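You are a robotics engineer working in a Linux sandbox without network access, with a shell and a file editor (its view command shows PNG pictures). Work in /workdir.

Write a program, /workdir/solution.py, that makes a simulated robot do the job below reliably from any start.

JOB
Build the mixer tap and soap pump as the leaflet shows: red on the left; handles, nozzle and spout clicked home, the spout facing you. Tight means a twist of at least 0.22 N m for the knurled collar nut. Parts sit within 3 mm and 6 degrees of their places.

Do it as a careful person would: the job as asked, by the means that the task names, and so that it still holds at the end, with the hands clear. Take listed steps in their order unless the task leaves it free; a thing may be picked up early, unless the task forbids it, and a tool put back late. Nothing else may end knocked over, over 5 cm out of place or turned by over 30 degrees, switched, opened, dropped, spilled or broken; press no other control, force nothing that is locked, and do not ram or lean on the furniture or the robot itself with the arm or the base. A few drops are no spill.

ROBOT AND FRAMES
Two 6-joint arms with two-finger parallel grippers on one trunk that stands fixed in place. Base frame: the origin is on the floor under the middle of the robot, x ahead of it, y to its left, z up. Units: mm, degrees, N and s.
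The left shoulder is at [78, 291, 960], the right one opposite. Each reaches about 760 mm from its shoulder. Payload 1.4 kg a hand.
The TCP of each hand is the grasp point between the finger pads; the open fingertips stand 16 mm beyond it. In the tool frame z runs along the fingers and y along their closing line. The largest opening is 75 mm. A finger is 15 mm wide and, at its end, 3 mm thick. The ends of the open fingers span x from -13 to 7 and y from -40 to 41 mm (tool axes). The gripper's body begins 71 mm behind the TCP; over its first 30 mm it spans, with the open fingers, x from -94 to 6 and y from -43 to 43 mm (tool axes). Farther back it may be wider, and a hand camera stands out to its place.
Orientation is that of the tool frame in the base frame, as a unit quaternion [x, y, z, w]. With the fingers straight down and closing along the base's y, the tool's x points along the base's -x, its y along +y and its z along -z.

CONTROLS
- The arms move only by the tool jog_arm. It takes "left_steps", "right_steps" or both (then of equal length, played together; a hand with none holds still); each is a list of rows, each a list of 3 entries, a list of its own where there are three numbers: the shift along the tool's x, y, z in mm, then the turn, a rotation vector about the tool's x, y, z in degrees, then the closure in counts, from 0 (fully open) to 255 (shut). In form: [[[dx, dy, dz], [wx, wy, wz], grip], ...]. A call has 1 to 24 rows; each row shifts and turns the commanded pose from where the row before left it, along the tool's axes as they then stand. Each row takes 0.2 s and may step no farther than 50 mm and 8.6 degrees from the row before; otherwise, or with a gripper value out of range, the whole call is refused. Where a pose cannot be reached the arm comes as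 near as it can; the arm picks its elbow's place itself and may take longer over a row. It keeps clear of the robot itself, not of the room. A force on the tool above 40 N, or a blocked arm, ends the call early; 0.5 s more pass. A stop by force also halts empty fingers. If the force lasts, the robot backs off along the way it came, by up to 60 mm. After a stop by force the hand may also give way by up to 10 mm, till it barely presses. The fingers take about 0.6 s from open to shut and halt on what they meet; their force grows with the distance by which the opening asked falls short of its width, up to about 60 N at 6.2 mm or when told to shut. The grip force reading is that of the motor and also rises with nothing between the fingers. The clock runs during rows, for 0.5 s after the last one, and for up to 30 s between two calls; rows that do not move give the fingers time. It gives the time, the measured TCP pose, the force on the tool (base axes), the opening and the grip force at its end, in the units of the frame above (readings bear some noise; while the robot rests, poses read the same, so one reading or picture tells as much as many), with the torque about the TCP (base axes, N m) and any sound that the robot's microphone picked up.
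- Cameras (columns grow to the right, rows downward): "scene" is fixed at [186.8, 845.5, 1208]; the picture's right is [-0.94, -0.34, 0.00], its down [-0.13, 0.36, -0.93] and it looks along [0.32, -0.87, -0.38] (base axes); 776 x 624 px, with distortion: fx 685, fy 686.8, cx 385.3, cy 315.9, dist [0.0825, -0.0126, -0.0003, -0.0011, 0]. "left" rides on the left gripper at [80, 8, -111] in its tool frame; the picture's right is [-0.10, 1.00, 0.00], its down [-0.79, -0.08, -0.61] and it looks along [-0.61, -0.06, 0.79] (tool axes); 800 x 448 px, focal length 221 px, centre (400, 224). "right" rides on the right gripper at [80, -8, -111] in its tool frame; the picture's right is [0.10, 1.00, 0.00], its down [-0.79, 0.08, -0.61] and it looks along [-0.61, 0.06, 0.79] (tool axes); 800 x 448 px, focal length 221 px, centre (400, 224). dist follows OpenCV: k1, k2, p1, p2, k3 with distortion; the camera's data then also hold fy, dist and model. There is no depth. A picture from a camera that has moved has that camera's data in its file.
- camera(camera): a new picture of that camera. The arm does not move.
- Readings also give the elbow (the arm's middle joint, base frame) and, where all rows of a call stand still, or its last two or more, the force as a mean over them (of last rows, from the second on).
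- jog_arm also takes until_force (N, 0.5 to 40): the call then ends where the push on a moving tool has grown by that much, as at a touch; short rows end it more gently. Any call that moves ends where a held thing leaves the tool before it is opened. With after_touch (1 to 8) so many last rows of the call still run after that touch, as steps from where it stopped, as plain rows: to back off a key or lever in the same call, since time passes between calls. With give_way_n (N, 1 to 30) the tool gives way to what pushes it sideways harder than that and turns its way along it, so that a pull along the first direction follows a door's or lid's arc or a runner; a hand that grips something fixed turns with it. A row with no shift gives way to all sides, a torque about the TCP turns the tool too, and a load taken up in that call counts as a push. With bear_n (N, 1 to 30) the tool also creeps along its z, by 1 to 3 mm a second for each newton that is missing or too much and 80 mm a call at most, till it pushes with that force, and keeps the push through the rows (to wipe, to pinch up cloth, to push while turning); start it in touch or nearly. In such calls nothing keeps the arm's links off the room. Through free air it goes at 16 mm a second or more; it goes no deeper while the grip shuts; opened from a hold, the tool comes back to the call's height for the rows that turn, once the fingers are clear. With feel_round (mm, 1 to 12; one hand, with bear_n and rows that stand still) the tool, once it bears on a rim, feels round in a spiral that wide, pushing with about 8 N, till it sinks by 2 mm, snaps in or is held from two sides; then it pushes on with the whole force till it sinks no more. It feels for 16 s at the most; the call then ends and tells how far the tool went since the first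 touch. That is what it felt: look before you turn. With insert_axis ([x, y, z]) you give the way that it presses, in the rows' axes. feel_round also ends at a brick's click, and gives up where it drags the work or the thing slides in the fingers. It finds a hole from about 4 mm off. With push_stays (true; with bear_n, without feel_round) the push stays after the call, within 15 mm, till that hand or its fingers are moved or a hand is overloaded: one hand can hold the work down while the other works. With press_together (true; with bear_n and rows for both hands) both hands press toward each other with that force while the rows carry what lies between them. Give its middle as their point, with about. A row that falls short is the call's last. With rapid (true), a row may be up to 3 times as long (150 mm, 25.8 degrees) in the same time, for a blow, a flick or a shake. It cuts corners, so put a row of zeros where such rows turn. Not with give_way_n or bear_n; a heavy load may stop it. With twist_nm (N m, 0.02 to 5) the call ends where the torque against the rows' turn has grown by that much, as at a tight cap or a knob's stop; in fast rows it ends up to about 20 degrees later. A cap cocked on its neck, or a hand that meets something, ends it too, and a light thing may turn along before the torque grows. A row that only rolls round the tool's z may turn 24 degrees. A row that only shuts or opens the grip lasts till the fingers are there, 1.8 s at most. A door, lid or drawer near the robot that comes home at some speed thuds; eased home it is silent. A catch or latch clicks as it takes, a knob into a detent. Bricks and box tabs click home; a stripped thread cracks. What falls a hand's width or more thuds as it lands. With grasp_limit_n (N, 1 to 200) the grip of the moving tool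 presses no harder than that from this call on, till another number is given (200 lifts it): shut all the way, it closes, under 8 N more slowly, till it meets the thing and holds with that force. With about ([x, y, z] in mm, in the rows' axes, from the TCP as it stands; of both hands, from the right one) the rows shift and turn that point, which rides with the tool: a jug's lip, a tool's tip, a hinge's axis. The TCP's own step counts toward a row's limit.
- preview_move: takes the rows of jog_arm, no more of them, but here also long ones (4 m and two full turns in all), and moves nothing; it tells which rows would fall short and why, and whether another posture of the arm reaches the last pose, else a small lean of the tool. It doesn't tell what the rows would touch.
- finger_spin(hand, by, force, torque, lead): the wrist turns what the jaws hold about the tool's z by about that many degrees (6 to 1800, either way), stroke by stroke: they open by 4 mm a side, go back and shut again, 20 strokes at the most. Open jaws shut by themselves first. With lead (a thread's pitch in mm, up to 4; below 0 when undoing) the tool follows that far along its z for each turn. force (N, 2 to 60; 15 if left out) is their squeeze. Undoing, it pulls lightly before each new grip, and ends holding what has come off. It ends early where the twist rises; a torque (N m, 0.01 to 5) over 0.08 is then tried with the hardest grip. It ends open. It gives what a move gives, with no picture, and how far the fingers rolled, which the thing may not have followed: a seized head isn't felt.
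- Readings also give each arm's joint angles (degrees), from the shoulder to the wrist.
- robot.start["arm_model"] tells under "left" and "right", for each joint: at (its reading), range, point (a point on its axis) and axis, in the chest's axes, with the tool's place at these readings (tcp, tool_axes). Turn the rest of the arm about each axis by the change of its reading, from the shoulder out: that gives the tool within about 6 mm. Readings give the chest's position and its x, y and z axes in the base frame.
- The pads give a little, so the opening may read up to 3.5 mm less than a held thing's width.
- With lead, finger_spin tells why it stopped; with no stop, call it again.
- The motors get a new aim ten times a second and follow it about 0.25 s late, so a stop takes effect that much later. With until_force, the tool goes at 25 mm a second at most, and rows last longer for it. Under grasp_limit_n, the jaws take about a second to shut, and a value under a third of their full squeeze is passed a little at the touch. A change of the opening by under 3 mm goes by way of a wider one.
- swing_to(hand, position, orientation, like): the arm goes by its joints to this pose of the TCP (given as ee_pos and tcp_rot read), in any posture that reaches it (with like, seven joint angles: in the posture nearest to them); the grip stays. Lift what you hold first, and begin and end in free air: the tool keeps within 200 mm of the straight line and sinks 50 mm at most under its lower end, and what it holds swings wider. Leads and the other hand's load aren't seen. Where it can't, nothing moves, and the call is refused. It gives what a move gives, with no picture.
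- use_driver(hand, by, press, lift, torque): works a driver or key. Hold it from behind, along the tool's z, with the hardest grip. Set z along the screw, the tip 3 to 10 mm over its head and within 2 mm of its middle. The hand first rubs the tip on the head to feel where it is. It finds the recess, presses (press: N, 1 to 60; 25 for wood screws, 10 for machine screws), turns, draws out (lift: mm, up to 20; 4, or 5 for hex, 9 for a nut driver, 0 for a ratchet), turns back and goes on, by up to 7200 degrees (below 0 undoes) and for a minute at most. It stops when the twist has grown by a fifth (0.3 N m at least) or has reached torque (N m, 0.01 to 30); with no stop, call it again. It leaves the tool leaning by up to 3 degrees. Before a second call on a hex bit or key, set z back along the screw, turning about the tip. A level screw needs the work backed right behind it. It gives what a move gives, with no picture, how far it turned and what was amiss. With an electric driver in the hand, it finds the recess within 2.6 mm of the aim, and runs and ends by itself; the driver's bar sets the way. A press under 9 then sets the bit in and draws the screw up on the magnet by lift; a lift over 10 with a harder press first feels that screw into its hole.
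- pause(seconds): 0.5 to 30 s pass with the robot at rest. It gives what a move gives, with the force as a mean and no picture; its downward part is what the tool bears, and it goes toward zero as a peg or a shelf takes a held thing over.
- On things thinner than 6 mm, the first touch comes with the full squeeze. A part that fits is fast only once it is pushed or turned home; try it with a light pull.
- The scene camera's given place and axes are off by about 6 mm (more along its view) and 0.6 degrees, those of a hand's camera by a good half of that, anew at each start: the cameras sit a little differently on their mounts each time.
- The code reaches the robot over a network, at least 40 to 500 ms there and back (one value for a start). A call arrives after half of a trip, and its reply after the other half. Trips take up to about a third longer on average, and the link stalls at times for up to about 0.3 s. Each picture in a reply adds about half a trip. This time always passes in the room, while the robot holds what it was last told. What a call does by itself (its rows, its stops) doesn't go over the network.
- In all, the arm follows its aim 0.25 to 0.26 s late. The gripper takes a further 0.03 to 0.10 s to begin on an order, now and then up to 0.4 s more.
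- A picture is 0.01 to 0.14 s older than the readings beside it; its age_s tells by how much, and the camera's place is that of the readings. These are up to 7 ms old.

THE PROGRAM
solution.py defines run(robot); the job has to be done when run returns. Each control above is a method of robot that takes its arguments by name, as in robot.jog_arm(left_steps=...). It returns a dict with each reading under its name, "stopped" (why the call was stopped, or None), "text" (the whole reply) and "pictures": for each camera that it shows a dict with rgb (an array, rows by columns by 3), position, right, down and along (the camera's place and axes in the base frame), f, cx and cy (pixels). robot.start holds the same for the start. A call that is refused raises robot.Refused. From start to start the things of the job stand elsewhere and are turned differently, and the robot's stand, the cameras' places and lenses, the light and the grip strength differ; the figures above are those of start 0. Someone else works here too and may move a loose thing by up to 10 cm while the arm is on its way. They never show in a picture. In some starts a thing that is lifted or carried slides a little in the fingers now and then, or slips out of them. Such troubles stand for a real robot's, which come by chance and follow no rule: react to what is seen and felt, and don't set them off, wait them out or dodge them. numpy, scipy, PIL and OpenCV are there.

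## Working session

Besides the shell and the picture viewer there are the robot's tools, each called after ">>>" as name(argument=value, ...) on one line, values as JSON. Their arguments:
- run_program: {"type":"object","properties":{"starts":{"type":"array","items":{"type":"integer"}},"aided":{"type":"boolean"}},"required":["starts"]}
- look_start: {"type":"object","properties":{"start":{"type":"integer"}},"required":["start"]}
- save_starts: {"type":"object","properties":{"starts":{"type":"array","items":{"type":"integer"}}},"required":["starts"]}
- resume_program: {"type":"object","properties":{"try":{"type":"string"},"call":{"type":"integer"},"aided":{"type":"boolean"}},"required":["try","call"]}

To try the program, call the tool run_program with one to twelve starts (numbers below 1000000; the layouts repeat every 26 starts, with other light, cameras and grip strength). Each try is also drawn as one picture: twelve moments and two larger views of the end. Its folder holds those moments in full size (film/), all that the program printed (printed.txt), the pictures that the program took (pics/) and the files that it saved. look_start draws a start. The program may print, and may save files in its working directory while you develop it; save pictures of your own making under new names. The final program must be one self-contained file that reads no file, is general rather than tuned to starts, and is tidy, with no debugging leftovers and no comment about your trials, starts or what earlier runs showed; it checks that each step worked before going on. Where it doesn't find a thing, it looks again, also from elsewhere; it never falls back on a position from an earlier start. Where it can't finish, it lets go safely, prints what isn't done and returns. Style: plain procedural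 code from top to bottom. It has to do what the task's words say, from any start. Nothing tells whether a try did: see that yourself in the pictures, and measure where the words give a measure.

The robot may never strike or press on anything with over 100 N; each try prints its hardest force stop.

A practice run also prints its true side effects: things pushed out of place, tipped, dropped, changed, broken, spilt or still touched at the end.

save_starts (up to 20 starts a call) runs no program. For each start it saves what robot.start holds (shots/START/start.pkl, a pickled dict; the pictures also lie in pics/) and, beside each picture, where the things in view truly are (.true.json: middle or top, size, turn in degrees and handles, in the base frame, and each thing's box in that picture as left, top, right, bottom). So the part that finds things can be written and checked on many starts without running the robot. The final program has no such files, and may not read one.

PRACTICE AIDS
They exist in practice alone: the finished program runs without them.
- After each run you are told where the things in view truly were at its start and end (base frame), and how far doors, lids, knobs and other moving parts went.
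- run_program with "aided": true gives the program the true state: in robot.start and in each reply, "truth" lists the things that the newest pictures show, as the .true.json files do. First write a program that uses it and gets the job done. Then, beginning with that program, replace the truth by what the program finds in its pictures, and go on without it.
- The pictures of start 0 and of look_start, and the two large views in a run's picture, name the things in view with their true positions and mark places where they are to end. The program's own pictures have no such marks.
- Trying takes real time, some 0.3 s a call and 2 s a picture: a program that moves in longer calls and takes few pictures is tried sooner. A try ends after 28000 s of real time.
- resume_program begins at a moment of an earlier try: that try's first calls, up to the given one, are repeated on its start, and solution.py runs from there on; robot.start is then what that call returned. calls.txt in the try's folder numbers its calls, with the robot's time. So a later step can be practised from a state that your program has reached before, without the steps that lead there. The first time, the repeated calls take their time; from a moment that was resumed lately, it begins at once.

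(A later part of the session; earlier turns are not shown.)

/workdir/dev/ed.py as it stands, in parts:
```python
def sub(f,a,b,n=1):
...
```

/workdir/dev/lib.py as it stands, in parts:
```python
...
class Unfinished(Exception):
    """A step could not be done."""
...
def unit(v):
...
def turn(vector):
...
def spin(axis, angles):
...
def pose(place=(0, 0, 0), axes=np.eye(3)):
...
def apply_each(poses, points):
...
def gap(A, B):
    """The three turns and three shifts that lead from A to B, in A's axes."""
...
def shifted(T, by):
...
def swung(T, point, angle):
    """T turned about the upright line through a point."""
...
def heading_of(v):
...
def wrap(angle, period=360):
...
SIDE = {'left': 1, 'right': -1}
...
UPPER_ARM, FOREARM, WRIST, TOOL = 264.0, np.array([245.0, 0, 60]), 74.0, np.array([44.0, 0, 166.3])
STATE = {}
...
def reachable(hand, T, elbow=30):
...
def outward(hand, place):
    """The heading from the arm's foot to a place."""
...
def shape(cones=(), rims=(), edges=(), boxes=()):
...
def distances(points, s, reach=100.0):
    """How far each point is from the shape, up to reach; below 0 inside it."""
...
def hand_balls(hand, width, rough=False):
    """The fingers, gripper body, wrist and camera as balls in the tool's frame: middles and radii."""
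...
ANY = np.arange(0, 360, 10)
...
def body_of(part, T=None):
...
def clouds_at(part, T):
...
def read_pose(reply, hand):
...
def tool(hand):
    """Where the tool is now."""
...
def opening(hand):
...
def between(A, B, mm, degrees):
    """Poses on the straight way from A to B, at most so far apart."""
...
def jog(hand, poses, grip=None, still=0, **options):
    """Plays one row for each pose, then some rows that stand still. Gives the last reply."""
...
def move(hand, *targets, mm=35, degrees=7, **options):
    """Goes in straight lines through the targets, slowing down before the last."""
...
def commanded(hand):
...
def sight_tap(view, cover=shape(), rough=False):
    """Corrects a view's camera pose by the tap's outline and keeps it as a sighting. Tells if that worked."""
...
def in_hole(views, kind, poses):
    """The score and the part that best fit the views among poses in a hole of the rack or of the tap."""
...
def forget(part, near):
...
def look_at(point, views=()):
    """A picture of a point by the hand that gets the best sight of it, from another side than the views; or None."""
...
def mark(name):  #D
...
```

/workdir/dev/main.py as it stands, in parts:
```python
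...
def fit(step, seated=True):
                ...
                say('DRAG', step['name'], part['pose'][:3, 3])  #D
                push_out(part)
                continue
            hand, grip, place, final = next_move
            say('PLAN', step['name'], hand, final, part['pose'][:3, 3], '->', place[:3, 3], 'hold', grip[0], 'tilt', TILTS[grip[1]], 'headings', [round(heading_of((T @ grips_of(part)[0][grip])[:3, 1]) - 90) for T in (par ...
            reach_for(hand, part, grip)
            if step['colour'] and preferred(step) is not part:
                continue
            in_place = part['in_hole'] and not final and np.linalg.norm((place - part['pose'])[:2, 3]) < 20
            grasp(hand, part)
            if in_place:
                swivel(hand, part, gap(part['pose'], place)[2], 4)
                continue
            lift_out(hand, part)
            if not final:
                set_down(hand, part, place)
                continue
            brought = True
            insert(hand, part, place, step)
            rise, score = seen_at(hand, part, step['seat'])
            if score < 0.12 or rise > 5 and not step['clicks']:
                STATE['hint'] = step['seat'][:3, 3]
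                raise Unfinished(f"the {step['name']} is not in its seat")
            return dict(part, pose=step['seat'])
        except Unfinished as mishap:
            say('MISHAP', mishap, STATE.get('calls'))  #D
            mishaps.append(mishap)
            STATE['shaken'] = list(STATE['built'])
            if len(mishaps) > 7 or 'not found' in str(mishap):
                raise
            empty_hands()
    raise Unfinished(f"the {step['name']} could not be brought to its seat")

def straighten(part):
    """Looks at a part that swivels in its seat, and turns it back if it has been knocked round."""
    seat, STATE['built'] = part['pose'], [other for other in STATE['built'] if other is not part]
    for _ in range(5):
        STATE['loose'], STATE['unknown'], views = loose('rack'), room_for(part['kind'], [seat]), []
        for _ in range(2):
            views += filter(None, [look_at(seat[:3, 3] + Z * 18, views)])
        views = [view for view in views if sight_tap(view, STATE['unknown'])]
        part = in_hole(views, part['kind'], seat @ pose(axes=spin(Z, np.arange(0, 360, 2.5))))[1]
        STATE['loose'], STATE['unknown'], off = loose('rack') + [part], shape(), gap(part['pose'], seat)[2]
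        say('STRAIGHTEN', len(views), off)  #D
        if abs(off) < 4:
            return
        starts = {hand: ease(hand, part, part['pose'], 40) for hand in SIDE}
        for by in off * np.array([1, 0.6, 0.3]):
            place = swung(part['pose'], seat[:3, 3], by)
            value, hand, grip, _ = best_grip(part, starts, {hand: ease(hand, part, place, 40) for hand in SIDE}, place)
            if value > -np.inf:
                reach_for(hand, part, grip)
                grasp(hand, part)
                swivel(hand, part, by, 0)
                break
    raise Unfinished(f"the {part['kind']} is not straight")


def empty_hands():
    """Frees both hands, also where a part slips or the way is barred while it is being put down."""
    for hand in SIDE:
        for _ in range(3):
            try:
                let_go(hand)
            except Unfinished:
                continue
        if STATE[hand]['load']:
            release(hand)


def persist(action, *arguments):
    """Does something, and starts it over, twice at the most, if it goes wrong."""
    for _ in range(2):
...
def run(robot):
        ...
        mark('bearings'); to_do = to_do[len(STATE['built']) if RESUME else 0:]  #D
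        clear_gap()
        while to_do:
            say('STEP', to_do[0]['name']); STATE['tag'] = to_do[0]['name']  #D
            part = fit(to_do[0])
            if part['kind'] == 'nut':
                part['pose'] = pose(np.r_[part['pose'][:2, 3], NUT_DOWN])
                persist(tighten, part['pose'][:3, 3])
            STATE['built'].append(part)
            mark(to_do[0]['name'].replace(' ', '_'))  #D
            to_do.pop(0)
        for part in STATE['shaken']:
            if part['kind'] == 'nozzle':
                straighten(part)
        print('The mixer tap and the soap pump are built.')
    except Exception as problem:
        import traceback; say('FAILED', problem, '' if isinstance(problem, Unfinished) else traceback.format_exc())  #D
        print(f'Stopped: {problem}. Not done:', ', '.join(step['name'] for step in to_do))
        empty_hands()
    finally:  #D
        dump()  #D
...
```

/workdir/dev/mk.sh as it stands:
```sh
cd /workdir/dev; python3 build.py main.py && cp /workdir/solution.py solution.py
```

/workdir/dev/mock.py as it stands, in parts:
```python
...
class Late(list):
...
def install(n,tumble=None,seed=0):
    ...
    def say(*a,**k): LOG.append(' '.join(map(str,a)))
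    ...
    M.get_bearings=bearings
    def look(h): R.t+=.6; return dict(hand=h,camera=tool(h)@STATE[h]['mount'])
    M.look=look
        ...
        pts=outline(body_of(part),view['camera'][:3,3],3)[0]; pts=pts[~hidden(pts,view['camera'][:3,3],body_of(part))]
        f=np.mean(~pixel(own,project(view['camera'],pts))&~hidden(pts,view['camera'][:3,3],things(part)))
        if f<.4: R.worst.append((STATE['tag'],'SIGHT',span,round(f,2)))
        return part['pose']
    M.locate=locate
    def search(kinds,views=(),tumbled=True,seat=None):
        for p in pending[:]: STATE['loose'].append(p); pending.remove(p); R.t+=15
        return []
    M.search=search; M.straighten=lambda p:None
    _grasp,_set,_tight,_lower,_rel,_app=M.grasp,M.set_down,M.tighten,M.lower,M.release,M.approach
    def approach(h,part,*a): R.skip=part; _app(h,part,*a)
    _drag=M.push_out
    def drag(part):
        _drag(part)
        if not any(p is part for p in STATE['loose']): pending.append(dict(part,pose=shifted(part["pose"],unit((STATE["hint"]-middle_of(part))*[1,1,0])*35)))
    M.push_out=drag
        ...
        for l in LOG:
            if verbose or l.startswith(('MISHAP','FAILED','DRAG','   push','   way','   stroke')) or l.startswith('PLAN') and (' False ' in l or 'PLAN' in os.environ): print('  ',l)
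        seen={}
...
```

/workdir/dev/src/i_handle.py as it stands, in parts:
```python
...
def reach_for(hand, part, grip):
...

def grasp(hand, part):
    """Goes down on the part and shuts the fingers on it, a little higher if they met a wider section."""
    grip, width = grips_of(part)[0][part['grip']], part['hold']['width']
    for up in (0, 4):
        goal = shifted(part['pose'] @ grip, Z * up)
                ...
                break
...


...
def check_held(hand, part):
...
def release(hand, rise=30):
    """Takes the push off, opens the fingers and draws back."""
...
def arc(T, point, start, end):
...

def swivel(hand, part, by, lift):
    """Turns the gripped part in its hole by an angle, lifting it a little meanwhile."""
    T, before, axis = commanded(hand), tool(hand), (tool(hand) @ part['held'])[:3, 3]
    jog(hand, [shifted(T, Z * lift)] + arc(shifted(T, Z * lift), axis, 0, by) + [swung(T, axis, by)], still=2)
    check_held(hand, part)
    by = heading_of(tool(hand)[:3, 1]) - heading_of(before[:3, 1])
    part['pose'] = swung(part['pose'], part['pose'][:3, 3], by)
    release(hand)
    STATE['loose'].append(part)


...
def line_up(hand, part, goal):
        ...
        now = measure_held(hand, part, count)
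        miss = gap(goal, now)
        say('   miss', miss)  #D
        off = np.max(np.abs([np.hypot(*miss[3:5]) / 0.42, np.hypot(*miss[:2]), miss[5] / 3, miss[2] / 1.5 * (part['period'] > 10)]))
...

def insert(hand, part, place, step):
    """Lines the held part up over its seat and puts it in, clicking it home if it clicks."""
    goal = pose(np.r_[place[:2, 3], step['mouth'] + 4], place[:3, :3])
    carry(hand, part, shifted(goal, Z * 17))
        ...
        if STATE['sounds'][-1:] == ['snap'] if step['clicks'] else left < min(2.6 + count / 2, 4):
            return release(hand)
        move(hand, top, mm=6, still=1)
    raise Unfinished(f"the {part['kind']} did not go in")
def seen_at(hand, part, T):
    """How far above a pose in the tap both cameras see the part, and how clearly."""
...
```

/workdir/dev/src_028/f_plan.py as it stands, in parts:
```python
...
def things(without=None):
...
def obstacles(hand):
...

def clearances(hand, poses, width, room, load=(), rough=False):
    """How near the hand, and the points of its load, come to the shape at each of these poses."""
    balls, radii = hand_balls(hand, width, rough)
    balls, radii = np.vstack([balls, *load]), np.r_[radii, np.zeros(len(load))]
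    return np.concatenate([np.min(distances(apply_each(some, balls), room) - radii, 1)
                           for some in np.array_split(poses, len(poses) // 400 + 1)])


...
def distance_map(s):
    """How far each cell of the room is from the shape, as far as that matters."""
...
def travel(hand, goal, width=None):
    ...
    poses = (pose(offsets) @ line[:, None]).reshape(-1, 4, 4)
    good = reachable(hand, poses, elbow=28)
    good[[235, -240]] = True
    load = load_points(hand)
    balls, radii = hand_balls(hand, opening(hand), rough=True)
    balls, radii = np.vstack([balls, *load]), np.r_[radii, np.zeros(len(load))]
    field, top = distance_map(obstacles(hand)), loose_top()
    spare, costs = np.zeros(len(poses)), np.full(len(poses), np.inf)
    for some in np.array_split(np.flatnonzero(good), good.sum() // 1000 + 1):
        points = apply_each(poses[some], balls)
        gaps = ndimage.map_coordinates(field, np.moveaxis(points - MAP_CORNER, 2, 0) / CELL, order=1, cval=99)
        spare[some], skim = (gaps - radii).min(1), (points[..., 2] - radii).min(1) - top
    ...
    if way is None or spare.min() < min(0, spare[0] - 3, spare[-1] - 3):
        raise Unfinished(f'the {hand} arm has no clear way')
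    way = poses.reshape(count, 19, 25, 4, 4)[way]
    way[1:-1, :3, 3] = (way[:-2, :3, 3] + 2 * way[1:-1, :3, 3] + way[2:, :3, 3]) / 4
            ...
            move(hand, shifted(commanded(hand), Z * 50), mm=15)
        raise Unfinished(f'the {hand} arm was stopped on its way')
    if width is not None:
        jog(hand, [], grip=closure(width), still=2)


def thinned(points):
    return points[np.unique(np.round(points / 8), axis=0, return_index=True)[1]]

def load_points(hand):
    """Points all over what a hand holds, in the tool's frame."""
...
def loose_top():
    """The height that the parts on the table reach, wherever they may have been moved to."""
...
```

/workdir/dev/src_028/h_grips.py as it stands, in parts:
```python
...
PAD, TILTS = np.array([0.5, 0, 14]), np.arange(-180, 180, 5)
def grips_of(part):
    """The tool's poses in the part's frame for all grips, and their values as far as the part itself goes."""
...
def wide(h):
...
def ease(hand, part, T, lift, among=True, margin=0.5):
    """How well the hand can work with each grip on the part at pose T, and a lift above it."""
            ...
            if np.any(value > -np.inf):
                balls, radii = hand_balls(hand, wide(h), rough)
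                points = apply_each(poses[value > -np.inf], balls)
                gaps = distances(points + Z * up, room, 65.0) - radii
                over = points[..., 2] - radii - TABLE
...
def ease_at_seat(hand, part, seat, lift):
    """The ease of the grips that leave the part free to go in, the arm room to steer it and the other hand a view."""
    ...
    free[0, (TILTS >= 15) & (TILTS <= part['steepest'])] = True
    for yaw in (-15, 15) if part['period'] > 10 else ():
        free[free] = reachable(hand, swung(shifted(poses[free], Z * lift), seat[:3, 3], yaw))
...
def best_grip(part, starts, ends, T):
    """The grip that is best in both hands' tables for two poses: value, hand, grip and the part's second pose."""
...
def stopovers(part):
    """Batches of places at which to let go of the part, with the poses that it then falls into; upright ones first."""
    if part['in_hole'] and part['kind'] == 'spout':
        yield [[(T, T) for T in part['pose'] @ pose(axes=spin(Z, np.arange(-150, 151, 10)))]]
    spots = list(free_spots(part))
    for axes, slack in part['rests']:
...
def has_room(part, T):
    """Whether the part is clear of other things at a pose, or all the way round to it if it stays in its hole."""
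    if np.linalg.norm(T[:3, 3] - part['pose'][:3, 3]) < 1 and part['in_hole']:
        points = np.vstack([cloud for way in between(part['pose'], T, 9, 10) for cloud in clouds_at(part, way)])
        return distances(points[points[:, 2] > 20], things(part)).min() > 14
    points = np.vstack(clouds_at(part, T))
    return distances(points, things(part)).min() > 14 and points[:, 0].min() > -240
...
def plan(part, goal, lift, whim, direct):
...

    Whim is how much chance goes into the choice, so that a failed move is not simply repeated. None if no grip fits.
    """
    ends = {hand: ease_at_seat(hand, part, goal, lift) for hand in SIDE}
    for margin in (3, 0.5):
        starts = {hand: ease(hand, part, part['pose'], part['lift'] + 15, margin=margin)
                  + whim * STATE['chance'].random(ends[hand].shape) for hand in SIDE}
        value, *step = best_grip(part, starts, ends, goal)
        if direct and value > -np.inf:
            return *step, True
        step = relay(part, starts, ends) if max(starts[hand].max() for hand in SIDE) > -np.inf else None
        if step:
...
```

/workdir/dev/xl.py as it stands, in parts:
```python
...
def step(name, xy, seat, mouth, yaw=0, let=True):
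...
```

```bash
cd /workdir/dev; export OMP_NUM_THREADS=1; grep -n "hand_balls" src/*.py main.py | cut -c1-120; cat > /tmp/e2.py <<'E'
from ed import sub
f='src/f_plan.py'
sub(f,'''def clearances(hand, poses, width, room, load=(), rough=False):
    """How near the hand, and the points of its load, come to the shape at each of these poses."""
    balls, radii = hand_balls(hand, width, rough)
    balls, radii = np.vstack([balls, *load]), np.r_[radii, np.zeros(len(load))]
    return np.concatenate([np.min(distances(apply_each(some, balls), room) - radii, 1)
                           for some in np.array_split(poses, len(poses) // 400 + 1)])
''','''def hand_at(hand, poses, width, load=(), rough=False):
    """The hand, the points of its load and the wrist's motor as balls at each of these poses: middles and radii."""
    (balls, radii), wrist = hand_balls(hand, width, rough), apply_each(poses, TOOL[None] * [-1, 0, -1])
    motor = wrist + 65 * unit(np.cross(poses[:, :3, 2], spin(Z, outward(hand, wrist[:, 0])) @ Y))[:, None]
    return np.hstack([apply_each(poses, np.vstack([balls, *load])), motor]), np.r_[radii, np.zeros(len(load)), 48]


def clearances(hand, poses, width, room, load=(), rough=False):
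    """How near the hand, and the points of its load, come to the shape at each of these poses."""
    batches = (hand_at(hand, some, width, load, rough) for some in np.array_split(poses, len(poses) // 400 + 1))
    return np.concatenate([np.min(distances(points, room) - radii, 1) for points, radii in batches])
''')
sub(f,'''    load = load_points(hand)
    balls, radii = hand_balls(hand, opening(hand), rough=True)
    balls, radii = np.vstack([balls, *load]), np.r_[radii, np.zeros(len(load))]
    field, top = distance_map(obstacles(hand)), loose_top()
''','''    load, field, top = load_points(hand), distance_map(obstacles(hand)), loose_top()
''')
sub(f,"        points = apply_each(poses[some], balls)\n","        points, radii = hand_at(hand, poses[some], opening(hand), load, rough=True)\n")
sub(f,"good = reachable(hand, poses, elbow=28)","good = reachable(hand, poses, elbow=min(28, first[2] - 6))")
sub(f,'''        raise Unfinished(f'the {hand} arm has no clear way')
''','''        move(hand, shifted(start, Z * 15 - 25 * start[:3, 2]), mm=10)
        raise Unfinished(f'the {hand} arm has no clear way')
''')
sub(f,'''        raise Unfinished(f'the {hand} arm was stopped on its way')
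''','''        raise Unfinished(f'the {hand} arm was stopped on its way')
    if np.linalg.norm(gap(goal, tool(hand))[3:]) > 22:
        say('   RESYNC', gap(goal, tool(hand)))  #D
        jog(hand, [], still=2)
        STATE[hand]['command'] = read_pose(STATE['reply'], hand)
        move(hand, goal, mm=15, still=1)
''')
f='src/h_grips.py'
sub(f,'''                balls, radii = hand_balls(hand, wide(h), rough)
                points = apply_each(poses[value > -np.inf], balls)
''','''                points, radii = hand_at(hand, poses[value > -np.inf], wide(h), rough=rough)
''')
sub(f,'''    if part['in_hole'] and part['kind'] == 'spout':
        yield [[(T, T) for T in part['pose'] @ pose(axes=spin(Z, np.arange(-150, 151, 10)))]]
''','')
sub(f,'''    """Whether the part is clear of other things at a pose, or all the way round to it if it stays in its hole."""
    if np.linalg.norm(T[:3, 3] - part['pose'][:3, 3]) < 1 and part['in_hole']:
        points = np.vstack([cloud for way in between(part['pose'], T, 9, 10) for cloud in clouds_at(part, way)])
        return distances(points[points[:, 2] > 20], things(part)).min() > 14
''','''    """Whether the part is clear of other things and of the table's edge at a pose."""
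''')
sub(f,'''    Whim is how much chance goes into the choice, so that a failed move is not simply repeated. None if no grip fits.
    """
    ends = {hand: ease_at_seat(hand, part, goal, lift) for hand in SIDE}
''','''    Whim is how much chance goes into the choice, so that a failed move is not simply repeated. None if no grip fits.
    The spout swivels in its seat, so it may go in pointing any way.
    """
    turns = ANY if part['kind'] == 'spout' else ANY[:1]
    tables = {hand: np.array([ease_at_seat(hand, part, swung(goal, goal[:3, 3], by), lift) - abs(wrap(by)) / 25
                              for by in turns]) for hand in SIDE}
    ends = {hand: tables[hand].max(0) for hand in SIDE}
''')
sub(f,'''        value, *step = best_grip(part, starts, ends, goal)
        if direct and value > -np.inf:
            return *step, True
''','''        value, hand, grip, place = best_grip(part, starts, ends, goal)
        if direct and value > -np.inf:
            return hand, grip, swung(place, goal[:3, 3], turns[tables[hand][(..., *grip)].argmax()]), True
''')
sub(f,"for yaw in (-15, 15) if part['period'] > 10 else ():","for yaw in (-15, 15) if part['period'] > 10 else ():")
f='src/i_handle.py'
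sub(f,'''        miss = gap(goal, now)
''','''        goal = swung(goal, goal[:3, 3], gap(goal, now)[2] * (part['kind'] == 'spout'))
        miss = gap(goal, now)
''')
sub(f,'''"""Lines the held part up over its seat and puts it in, clicking it home if it clicks."""''','''"""Lines the held part up over its seat and puts it in, clicking it home if it clicks. Gives its pose there."""''')
sub(f,'''            return release(hand)
        move(hand, top, mm=6, still=1)''','''            release(hand)
            return swung(place, place[:3, 3], gap(place, now)[2])
        move(hand, top, mm=6, still=1)''')
sub(f,'''def swivel(hand, part, by, lift):
    """Turns the gripped part in its hole by an angle, lifting it a little meanwhile."""
    T, before, axis = commanded(hand), tool(hand), (tool(hand) @ part['held'])[:3, 3]
    jog(hand, [shifted(T, Z * lift)] + arc(shifted(T, Z * lift), axis, 0, by) + [swung(T, axis, by)], still=2)
    check_held(hand, part)
    by = heading_of(tool(hand)[:3, 1]) - heading_of(before[:3, 1])
    part['pose'] = swung(part['pose'], part['pose'][:3, 3], by)
    release(hand)
    STATE['loose'].append(part)
''','''def swivel(hand, part, by):
    """Turns the gripped part in its seat by an angle and lets go of it."""
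    before, axis = tool(hand), (tool(hand) @ part['held'])[:3, 3]
    jog(hand, arc(commanded(hand), axis, 0, by), still=2)
    by = heading_of(tool(hand)[:3, 1]) - heading_of(before[:3, 1])
    part['pose'] = swung(part['pose'], part['pose'][:3, 3], by)
    release(hand)
''')
f='main.py'
sub(f,'''            in_place = part['in_hole'] and not final and np.linalg.norm((place - part['pose'])[:2, 3]) < 20
            grasp(hand, part)
            if in_place:
                swivel(hand, part, gap(part['pose'], place)[2], 4)
                continue
''','''            grasp(hand, part)
''')
sub(f,'''            insert(hand, part, place, step)
            rise, score = seen_at(hand, part, step['seat'])
''','''            place = insert(hand, part, place, step)
            rise, score = seen_at(hand, part, place)
''')
sub(f,"return dict(part, pose=step['seat'])","return dict(part, pose=place)")
s=open(f).read()
i,j=s.index('def straighten'),s.index('def empty_hands')
s=s[:i]+'''def straighten(part):
    """Looks at a built-in part that swivels, and turns it in its seat until it points at the robot."""
    seat = pose(part['pose'][:3, 3], turn(Z * 180))
    for count in range(9):
        views, middle = [], np.vstack(clouds_at(part, part['pose'])).mean(0)
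        STATE['unknown'] = shape()
        for _ in range(2):
            views += filter(None, [look_at(middle, views)])
        with_part, STATE['built'] = STATE['built'], [other for other in STATE['built'] if other is not part]
        try:
            for view in views:
                sight_tap(view, body_of(part))
            score, seen = in_hole(views, part['kind'], seat @ pose(axes=spin(Z, np.arange(0, 360, 1.5))))
            say('STRAIGHTEN', len(views), round(score, 2), gap(seen['pose'], seat)[2], 'thought', gap(part['pose'], seat)[2])  #D
            mark('straighten%d' % count)  #D
            if score < 0.3:
                continue
            part.update(pose=seen['pose'], in_hole=True)
            off = gap(part['pose'], seat)[2]
            if abs(off) < 2 + count / 3:
                return
            STATE['loose'].append(part)
            starts = {hand: ease(hand, part, part['pose'], 25) for hand in SIDE}
            for by in off * np.array([1, 0.75, 0.5, 0.25]):
                place = swung(part['pose'], seat[:3, 3], by)
                value, hand, grip, _ = best_grip(part, starts, {h: ease(h, part, place, 25) for h in SIDE}, place)
                if value > -np.inf:
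                    say('PLAN swivel', hand, round(by), 'tilt', TILTS[grip[1]], 'headings', [round(heading_of((T @ grips_of(part)[0][grip])[:3, 1]) - 90) for T in (part['pose'], place)])  #D
                    reach_for(hand, part, grip)
                    grasp(hand, part)
                    swivel(hand, part, by)
                    break
        finally:
            forget(part, middle)
            STATE['built'] = with_part
    raise Unfinished(f"the {part['kind']} does not point the right way")


'''+s[j:]
open(f,'w').write(s)
sub(f,'''            STATE['built'].append(part)
''','''            STATE['built'].append(part)
            if part['kind'] == 'spout':
                mark('spout_in')  #D
                persist(straighten, part)
''')
sub(f,"                straighten(part)\n        print","                persist(straighten, part)\n        print")
E
PYTHONPATH=. python3 /tmp/e2.py; sed -i "s/M.straighten=lambda p:None/M.look_at=look_at; M.sight_tap=lambda *a:True; M.in_hole=lambda v,k,P:(1,dict(pose=CUR[0]['pose'])); _st=M.straighten; M.straighten=lambda p:(CUR.insert(0,p),_st(p))/; s/^LOG=\[\]/LOG=[]; CUR=[]/; s/def look(h): R.t+=.6; return dict(hand=h,camera=tool(h)@STATE\[h\]\['mount'\])/def look(h): R.t+=.6; return dict(hand=h,camera=tool(h)@STATE[h]['mount'],mask=silhouette(STATE[h]['mount'],BODY,*finger_clouds(1,75),*finger_clouds(-1,75)))/; s/startswith(('MISHAP',/startswith(('STRAIGHTEN','MISHAP',/" mock.py; sh mk.sh; time SKIP=13 PLAN=1 python3 mock.py plain 7 11 2>&1 | cut -c1-250
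```

```text
src/b_shapes.py:187:def hand_balls(hand, width, rough=False):
src/f_plan.py:34:    balls, radii = hand_balls(hand, width, rough)
src/f_plan.py:89:    balls, radii = hand_balls(hand, opening(hand), rough=True)
src/h_grips.py:16:            balls, radii = hand_balls('left', h['width'] + 5)
src/h_grips.py:46:                balls, radii = hand_balls(hand, wide(h), rough)
===== 7 The mixer tap and the soap pump are built. robot time 317 calls 70 cpu 10 longest 1.7
   PLAN spout right True [ -26. -290.  -59.] -> [ 0.  0. 30.] hold 0 tilt 40 headings [-40, 40] lean 0
   STRAIGHTEN 2 1 140.00000000000003 thought 140.00000000000003
   PLAN swivel right 105 tilt 60 headings [-30, 75]
   STRAIGHTEN 2 1 35.00000000000007 thought 35.00000000000007
   PLAN swivel right 35 tilt 60 headings [45, 80]
   STRAIGHTEN 2 1 1.6360954783575958e-14 thought 1.6360954783575958e-14
   ! spout SELF grasp 1 2.9
   ! spout SELF release 1 3.7
===== 11 The mixer tap and the soap pump are built. robot time 321 calls 69 cpu 11 longest 2.0
   PLAN spout right True [ -26. -290.  -59.] -> [ 0.  0. 30.] hold 0 tilt 40 headings [-40, 30] lean 0
   STRAIGHTEN 2 1 149.99999999999997 thought 149.99999999999997
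   PLAN swivel right 112 tilt 55 headings [-20, -268]
   STRAIGHTEN 2 1 37.50000000000011 thought 37.50000000000011
   PLAN swivel right 38 tilt 60 headings [42, 80]
   STRAIGHTEN 2 1 1.4436615916742512e-13 thought 1.4436615916742512e-13
   ! spout SELF grasp 1 2.9
   ! spout SELF release 1 3.7
real	0m21.058s
user	0m20.038s
sys	0m0.996s
```

```bash
cd /workdir/dev; export OMP_NUM_THREADS=1; cat main.py; cat res.sh; wc -l src/*.py main.py
```

```text
# ---------------------------------------------------------------- the job

def step_of(name, y, seat, mouth, yaw=0, clicks=False):
    """A step of the leaflet: the part, its seat, and the height at which it first meets the tap."""
    return dict(name=name, kind=name.split()[-1], seat=pose((0, y, seat), turn(Z * yaw)), mouth=mouth, clicks=clicks,
                colour={'red': 1, 'blue': -1}.get(name.split()[0], 0))


STEPS = [step_of('soap pump flange', -170, -22.6, 0), step_of('spout bush', 0, 36.2, 62.2),
         step_of('red cartridge', 75, 36, 61.4), step_of('blue cartridge', -75, 36, 61.4),
         step_of('left collar nut', 75, 57, 87), step_of('right collar nut', -75, 57, 87),
         step_of('trim ring', 0, 62.2, 71.2), step_of('left shroud', 75, 50, 87), step_of('right shroud', -75, 50, 87),
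         step_of('soap pump', -170, -30.6, 21.4), step_of('soap nozzle', -170, 37.5, 48.4, 180, True),
         step_of('red handle', 75, 76, 87, 0, True), step_of('blue handle', -75, 76, 87, 0, True),
         step_of('spout', 0, 30, 75.3, 180, True)]
NUT_DOWN = 52


def preferred(step):
    """Of the loose parts of the step's kind, the one of its colour, or else the one on its side."""
    return max(loose(step['kind']), key=lambda part: step['colour'] * part['tint'] if step['colour']
               else step['seat'][1, 3] * part['pose'][1, 3])


def choose(step, brought):
    """The part for a step, searched for if need be: also in its seat, if it has been brought there."""
    rises = np.arange(0, step['mouth'] - step['seat'][2, 3] + 2, 2.0)
    yaws = yaws_of(KINDS[step['kind']], np.eye(3), 15)
    sixes = grid([0], [0], yaws, [0], [0], rises)
    seat = step['seat'] @ nudge(sixes) if brought else None
    views = search([step['kind']], seat=seat)
    if lacking(step['kind']):
        STATE['loose'] = [part for part in STATE['loose'] if part['in_hole'] or part['kind'] == 'rack']
        search([step['kind']], search(list(KINDS), views, tumbled=False)[len(views):], seat=seat)
    if lacking(step['kind']):
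        raise Unfinished(f"a {step['kind']} was not found")
    parts = loose(step['kind'])
    if step['colour'] and len(parts) > 1 and abs(parts[0]['tint'] - parts[1]['tint']) < 0.1:
        for part in parts:
            view = look_at(middle_of(part))
            if view:
                locate(view, part, 11)
    return preferred(step)


def hemmed_in(part):
    """Whether a part lies in the gap between the deck and the leaflet's stand."""
    return middle_of(part)[0] > 40 and -235 < middle_of(part)[1] < 135


def fit(step, seated=True):
    """Brings a part to its seat, or only out of the gap, by way of the table if need be. Starts over after a mishap."""
    mishaps, brought = [], False
    for _ in range(24):
        try:
            part = choose(step, brought)
            if not seated and not hemmed_in(part):
                return part
            next_move = plan(part, step['seat'], step['mouth'] - step['seat'][2, 3] + 25, 3 * len(mishaps), seated)
            if next_move is None:
                say('DRAG', step['name'], part['pose'][:3, 3])  #D
                push_out(part)
                continue
            hand, grip, place, final = next_move
            say('PLAN', step['name'], hand, final, part['pose'][:3, 3], '->', place[:3, 3], 'hold', grip[0], 'tilt', TILTS[grip[1]], 'headings', [round(heading_of((T @ grips_of(part)[0][grip])[:3, 1]) - 90) for T in (part['pose'], place)], 'lean %.0f' % np.degrees(np.arccos(np.clip(place[2, 2], -1, 1))))  #D
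            reach_for(hand, part, grip)
            if step['colour'] and preferred(step) is not part:
                continue
            grasp(hand, part)
            lift_out(hand, part)
            if not final:
                set_down(hand, part, place)
                continue
            brought = True
            place = insert(hand, part, place, step)
            rise, score = seen_at(hand, part, place)
            if score < 0.12 or rise > 5 and not step['clicks']:
                STATE['hint'] = step['seat'][:3, 3]
                raise Unfinished(f"the {step['name']} is not in its seat")
            return dict(part, pose=place)
        except Unfinished as mishap:
            say('MISHAP', mishap, STATE.get('calls'))  #D
            mishaps.append(mishap)
            STATE['shaken'] = list(STATE['built'])
            if len(mishaps) > 7 or 'not found' in str(mishap):
                raise
            empty_hands()
    raise Unfinished(f"the {step['name']} could not be brought to its seat")


def straighten(part):
    """Looks at a built-in part that swivels, and turns it in its seat until it points at the robot."""
    seat = pose(part['pose'][:3, 3], turn(Z * 180))
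    for count in range(9):
        views, middle = [], np.vstack(clouds_at(part, part['pose'])).mean(0)
        STATE['unknown'] = shape()
        for _ in range(2):
            views += filter(None, [look_at(middle, views)])
        with_part, STATE['built'] = STATE['built'], [other for other in STATE['built'] if other is not part]
        try:
            for view in views:
                sight_tap(view, body_of(part))
            score, seen = in_hole(views, part['kind'], seat @ pose(axes=spin(Z, np.arange(0, 360, 1.5))))
            say('STRAIGHTEN', len(views), round(score, 2), gap(seen['pose'], seat)[2], 'thought', gap(part['pose'], seat)[2])  #D
            mark('straighten%d' % count)  #D
            if score < 0.3:
                continue
            part.update(pose=seen['pose'], in_hole=True)
            off = gap(part['pose'], seat)[2]
            if abs(off) < 2 + count / 3:
                return
            STATE['loose'].append(part)
            starts = {hand: ease(hand, part, part['pose'], 25) for hand in SIDE}
            for by in off * np.array([1, 0.75, 0.5, 0.25]):
                place = swung(part['pose'], seat[:3, 3], by)
                value, hand, grip, _ = best_grip(part, starts, {h: ease(h, part, place, 25) for h in SIDE}, place)
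                if value > -np.inf:
                    say('PLAN swivel', hand, round(by), 'tilt', TILTS[grip[1]], 'headings', [round(heading_of((T @ grips_of(part)[0][grip])[:3, 1]) - 90) for T in (part['pose'], place)])  #D
                    reach_for(hand, part, grip)
                    grasp(hand, part)
                    swivel(hand, part, by)
                    break
        finally:
            forget(part, middle)
            STATE['built'] = with_part
    raise Unfinished(f"the {part['kind']} does not point the right way")


def empty_hands():
    """Frees both hands, also where a part slips or the way is barred while it is being put down."""
    for hand in SIDE:
        for _ in range(3):
            try:
                let_go(hand)
            except Unfinished:
                continue
        if STATE[hand]['load']:
            release(hand)


def persist(action, *arguments):
    """Does something, and starts it over, twice at the most, if it goes wrong."""
    for _ in range(2):
        try:
            return action(*arguments)
        except Unfinished as mishap:
            say('MISHAP', mishap, STATE.get('calls'))  #D
            empty_hands()
    return action(*arguments)


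def get_bearings():
    """Learns the errors of both arms and finds the rack and the parts."""
    if RESUME: return resume(STATE['robot'], RESUME)  #D
    views = []
    for hand in SIDE:
        move(hand, home(hand))
    STATE['tag'] = 'cal'  #D
    for hand in SIDE:
        views.append(calibrate(hand))
        note_cast(views[-1])
    STATE['tag'] = 'survey'  #D
    views = search(['rack'], views[0][1:] + views[1][1:], tumbled=False)
    if lacking('rack'):
        raise Unfinished('the rack was not found')
    search(list(KINDS), views, tumbled=False)


def clear_gap():
    """Gets a handle out of the gap while the tap is bare and leaves more room for it."""
    STATE['tag'] = 'gap'; say('STEP gap')  #D
    for step in STEPS:
        if STATE['built']: return  #D
        if step['kind'] == 'handle':
            try:
                fit(step, seated=False)
            except Unfinished:
                empty_hands()


def run(robot):
    set_up(robot)
    to_do = list(STEPS)
    try:
        get_bearings()
        mark('bearings'); to_do = to_do[len(STATE['built']) if RESUME else 0:]  #D
        clear_gap()
        while to_do:
            say('STEP', to_do[0]['name']); STATE['tag'] = to_do[0]['name']  #D
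            part = fit(to_do[0])
            if part['kind'] == 'nut':
                part['pose'] = pose(np.r_[part['pose'][:2, 3], NUT_DOWN])
                persist(tighten, part['pose'][:3, 3])
            STATE['built'].append(part)
            if part['kind'] == 'spout':
                mark('spout_in')  #D
                persist(straighten, part)
            mark(to_do[0]['name'].replace(' ', '_'))  #D
            to_do.pop(0)
        for part in STATE['shaken']:
            if part['kind'] == 'nozzle':
                persist(straighten, part)
        print('The mixer tap and the soap pump are built.')
    except Exception as problem:
        import traceback; say('FAILED', problem, '' if isinstance(problem, Unfinished) else traceback.format_exc())  #D
        print(f'Stopped: {problem}. Not done:', ', '.join(step['name'] for step in to_do))
        empty_hands()
    finally:  #D
        dump()  #D
    for hand in SIDE:
        try:
            go_home(hand)
        except Unfinished:
            move(hand, shifted(commanded(hand), Z * 60))
#!/bin/bash
# res.sh RUN MARK : builds a solution.py that goes on from that mark
cd /workdir/dev; sh mk.sh; sed -i "s|^RESUME = ''|RESUME = '/workdir/runs/$1/mark_$2.pkl'|" /workdir/solution.py; grep "MARK $2 " /workdir/runs/$1/log.txt | cut -d' ' -f1-3
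   154 src/a_geometry.py
   197 src/b_shapes.py
   104 src/b_tparts.py
   146 src/c_vision.py
    80 src/d_motion.py
    24 src/dbg.py
   138 src/e_calibrate.py
   173 src/f_plan.py
   321 src/g_find.py
   149 src/h_grips.py
   400 src/i_handle.py
   216 main.py
  2102 total
```

```bash
cd /workdir/dev; cat src/h_grips.py
```

```text
# ---------------------------------------------------------------- choosing grips
# The grips on a part are listed by hold, tilt and side. A table of values has -inf for those that will not do.

PAD, TILTS = np.array([0.5, 0, 14]), np.arange(-180, 180, 5)


def grips_of(part):
    """The tool's poses in the part's frame for all grips, and their values as far as the part itself goes."""
    if part['kind'] not in STATE['grips']:
        poses = np.array([pose(axes=spin(Z, ANY)) @ pose((h['ahead'], 0, h['height']), aim(h['skew'], TILTS))[:, None]
                          @ pose(Z * h['depth'] - PAD) for h in part['holds']])
        values, step = np.full(poses.shape[:3], -np.inf), part['period'] // 10
        for i, h in enumerate(part['holds']):
            balls, radii = hand_balls('left', h['width'] + 5)
            for side in h['sides'][h['sides'] < part['period']] // 10:
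                gaps = distances(apply_each(poses[i, :, side], balls), part['shape'], 65.0)
                free = np.all(gaps - radii > np.where(radii > 0, 4, 1.5), 1)
                values[i, free, side::step] = h['merit']
        STATE['grips'][part['kind']] = poses, values
    return STATE['grips'][part['kind']]


def wide(h):
    return min(75, h['width'] + h['play'])


def ease(hand, part, T, lift, among=True, margin=0.5):
    """How well the hand can work with each grip on the part at pose T, and a lift above it."""
    grips, values = grips_of(part)
    values, room = np.where(among, values, -np.inf), things(part)
    for h, grips_here, values_here in zip(part['holds'], grips, values):
        listed = values_here > -np.inf
        poses = T @ grips_here[listed]
        slope = np.degrees(np.arcsin(np.abs(poses[:, 2, 1]).clip(0, 1)))
        tilt = np.degrees(np.arctan2(-poses[:, 2, 0], -poses[:, 2, 2]))
        off = np.abs(wrap(heading_of(poses[:, :3, 1]) - 90 - outward(hand, poses[:, :3, 3])))
        value = np.where((slope < 22) & (np.abs(tilt - 12.5) < 59) & (off < 92),
                         -np.abs(tilt - 30) / 4 - off / 15 - slope / 2, -np.inf)
        for up in (0, lift):
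            if np.any(value > -np.inf):
                value[value > -np.inf] += np.where(reachable(hand, shifted(poses[value > -np.inf], Z * up), 33), 0, -np.inf)
        for up, rough in ((30, True), (3, False)):
            if np.any(value > -np.inf):
                points, radii = hand_at(hand, poses[value > -np.inf], wide(h), rough=rough)
                gaps = distances(points + Z * up, room, 65.0) - radii
                over = points[..., 2] - radii - TABLE
                fingers = gaps[:, radii == 0].min(1)
                rest = np.minimum(gaps, over)[:, radii > 0].min(1)
                free = (fingers > margin) & (rest > 4) & (over[:, radii == 0].min(1) > 1)
                value[value > -np.inf] += np.where(free, np.minimum(fingers, 8) / 2 + np.minimum(rest, 20) / 4, -np.inf)
        values_here[listed] += value
    return values


def ease_at_seat(hand, part, seat, lift):
    """The ease of the grips that leave the part free to go in, the arm room to steer it and the other hand a view."""
    poses = seat @ grips_of(part)[0]
    free = np.zeros(poses.shape[:3], bool)
    free[0, (TILTS >= 15) & (TILTS <= part['steepest'])] = True
    for yaw in (-15, 15) if part['period'] > 10 else ():
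        free[free] = reachable(hand, swung(shifted(poses[free], Z * lift), seat[:3, 3], yaw))
    outward_by = SIDE[hand] * wrap(heading_of(poses[..., :3, 1]) - 90)
    return ease(hand, part, seat, lift, free) - np.maximum(outward_by + 10, 0) / 4


def folded(part, values):
    """For each grip, the best value among the grips that the part's symmetry makes alike."""
    step = part['period'] // 10
    return np.tile(values.reshape(*values.shape[:2], -1, step).max(2), 36 // step)


def best_grip(part, starts, ends, T):
    """The grip that is best in both hands' tables for two poses: value, hand, grip and the part's second pose."""
    totals = {hand: starts[hand] + folded(part, ends[hand]) for hand in SIDE}
    hand = max(SIDE, key=lambda h: totals[h].max())
    grip = np.unravel_index(totals[hand].argmax(), totals[hand].shape)
    turns = np.arange(0, 360, part['period'])
    by = turns[np.argmax(ends[hand][grip[:2]][(grip[2] + turns // 10) % 36])]
    return totals[hand].max(), hand, grip, T @ pose(axes=turn(Z * by))


def free_spots(part):
    """Some places on the table in front of the deck, those with the most room first."""
    spots = grid(np.arange(-195, -109, 21), np.arange(-200, 251, 25), [TABLE])
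    values = np.minimum(distances(spots + Z * 10, things(part)), 90) - np.abs(spots[:, 1]) / 10 - np.abs(spots[:, 0] + 160) / 10
    for _ in range(9):
        spot = spots[values.argmax()]
        values[np.linalg.norm(spots - spot, axis=1) < 55] = -np.inf
        yield spot


def stopovers(part):
    """Batches of places at which to let go of the part, with the poses that it then falls into; upright ones first."""
    spots = list(free_spots(part))
    for axes, slack in part['rests']:
        for lean in [lean for lean in (0, 10, 20, 30, 40, 60, 75, 85) if lean <= slack]:
            ways = [Y] if not lean else [Y, -Y, X, -X] if part['period'] == 360 else [Y, -Y] if axes[2, 2] < 0.999 else [Y]
            yield [[(resting(part, turn(Z * yaw) @ turn(way * lean) @ axes, spot), resting(part, turn(Z * yaw) @ axes, spot))
                    for way in ways for yaw in yaws_of(part, turn(way * lean) @ axes, 30)] for spot in spots]


def has_room(part, T):
    """Whether the part is clear of other things and of the table's edge at a pose."""
    points = np.vstack(clouds_at(part, T))
    return distances(points, things(part)).min() > 14 and points[:, 0].min() > -240


def relay(part, starts, ends=None):
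    """The best move to a stopover from which the part can go on: hand, grip and pose; or None."""
    usable = {hand: folded(part, starts[hand]) > -np.inf for hand in SIDE}
    for batches in stopovers(part):
        best = (-np.inf,)
        for count, batch in enumerate(batches):
            for T, fallen in batch:
                value, *step = best_grip(part, starts, {h: ease(h, part, T, 30, usable[h]) for h in SIDE}, T)
                if value + 30 > best[0] and has_room(part, T):
                    if ends:
                        among = {h: fallen[2, 2] < 0.999 or folded(part, ends[h]) > -np.inf for h in SIDE}
                        there = {h: ease(h, part, fallen, part['lift'] + 15, among[h]) for h in SIDE}
                        choice = max(np.sum(folded(part, there[h]).max((0, 2)) > -np.inf) for h in SIDE)
                        value += max(best_grip(part, there, ends, T)[0], choice - 150)
                    best = max(best, (value, *step), key=lambda option: option[0])
            if best[0] > 35 - 12 * count:
                break
        if best[0] > -np.inf:
            return best[1:]


def plan(part, goal, lift, whim, direct):
    """The next move of a part on its way to a goal: the hand, its grip, where to put it and whether that is the goal.

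    Whim is how much chance goes into the choice, so that a failed move is not simply repeated. None if no grip fits.
    The spout swivels in its seat, so it may go in pointing any way.
    """
    turns = ANY if part['kind'] == 'spout' else ANY[:1]
    tables = {hand: np.array([ease_at_seat(hand, part, swung(goal, goal[:3, 3], by), lift) - abs(wrap(by)) / 25
                              for by in turns]) for hand in SIDE}
    ends = {hand: tables[hand].max(0) for hand in SIDE}
    for margin in (3, 0.5):
        starts = {hand: ease(hand, part, part['pose'], part['lift'] + 15, margin=margin)
                  + whim * STATE['chance'].random(ends[hand].shape) for hand in SIDE}
        value, hand, grip, place = best_grip(part, starts, ends, goal)
        if direct and value > -np.inf:
            return hand, grip, swung(place, goal[:3, 3], turns[tables[hand][(..., *grip)].argmax()]), True
        step = relay(part, starts, ends) if max(starts[hand].max() for hand in SIDE) > -np.inf else None
        if step:
            return *step, False
```

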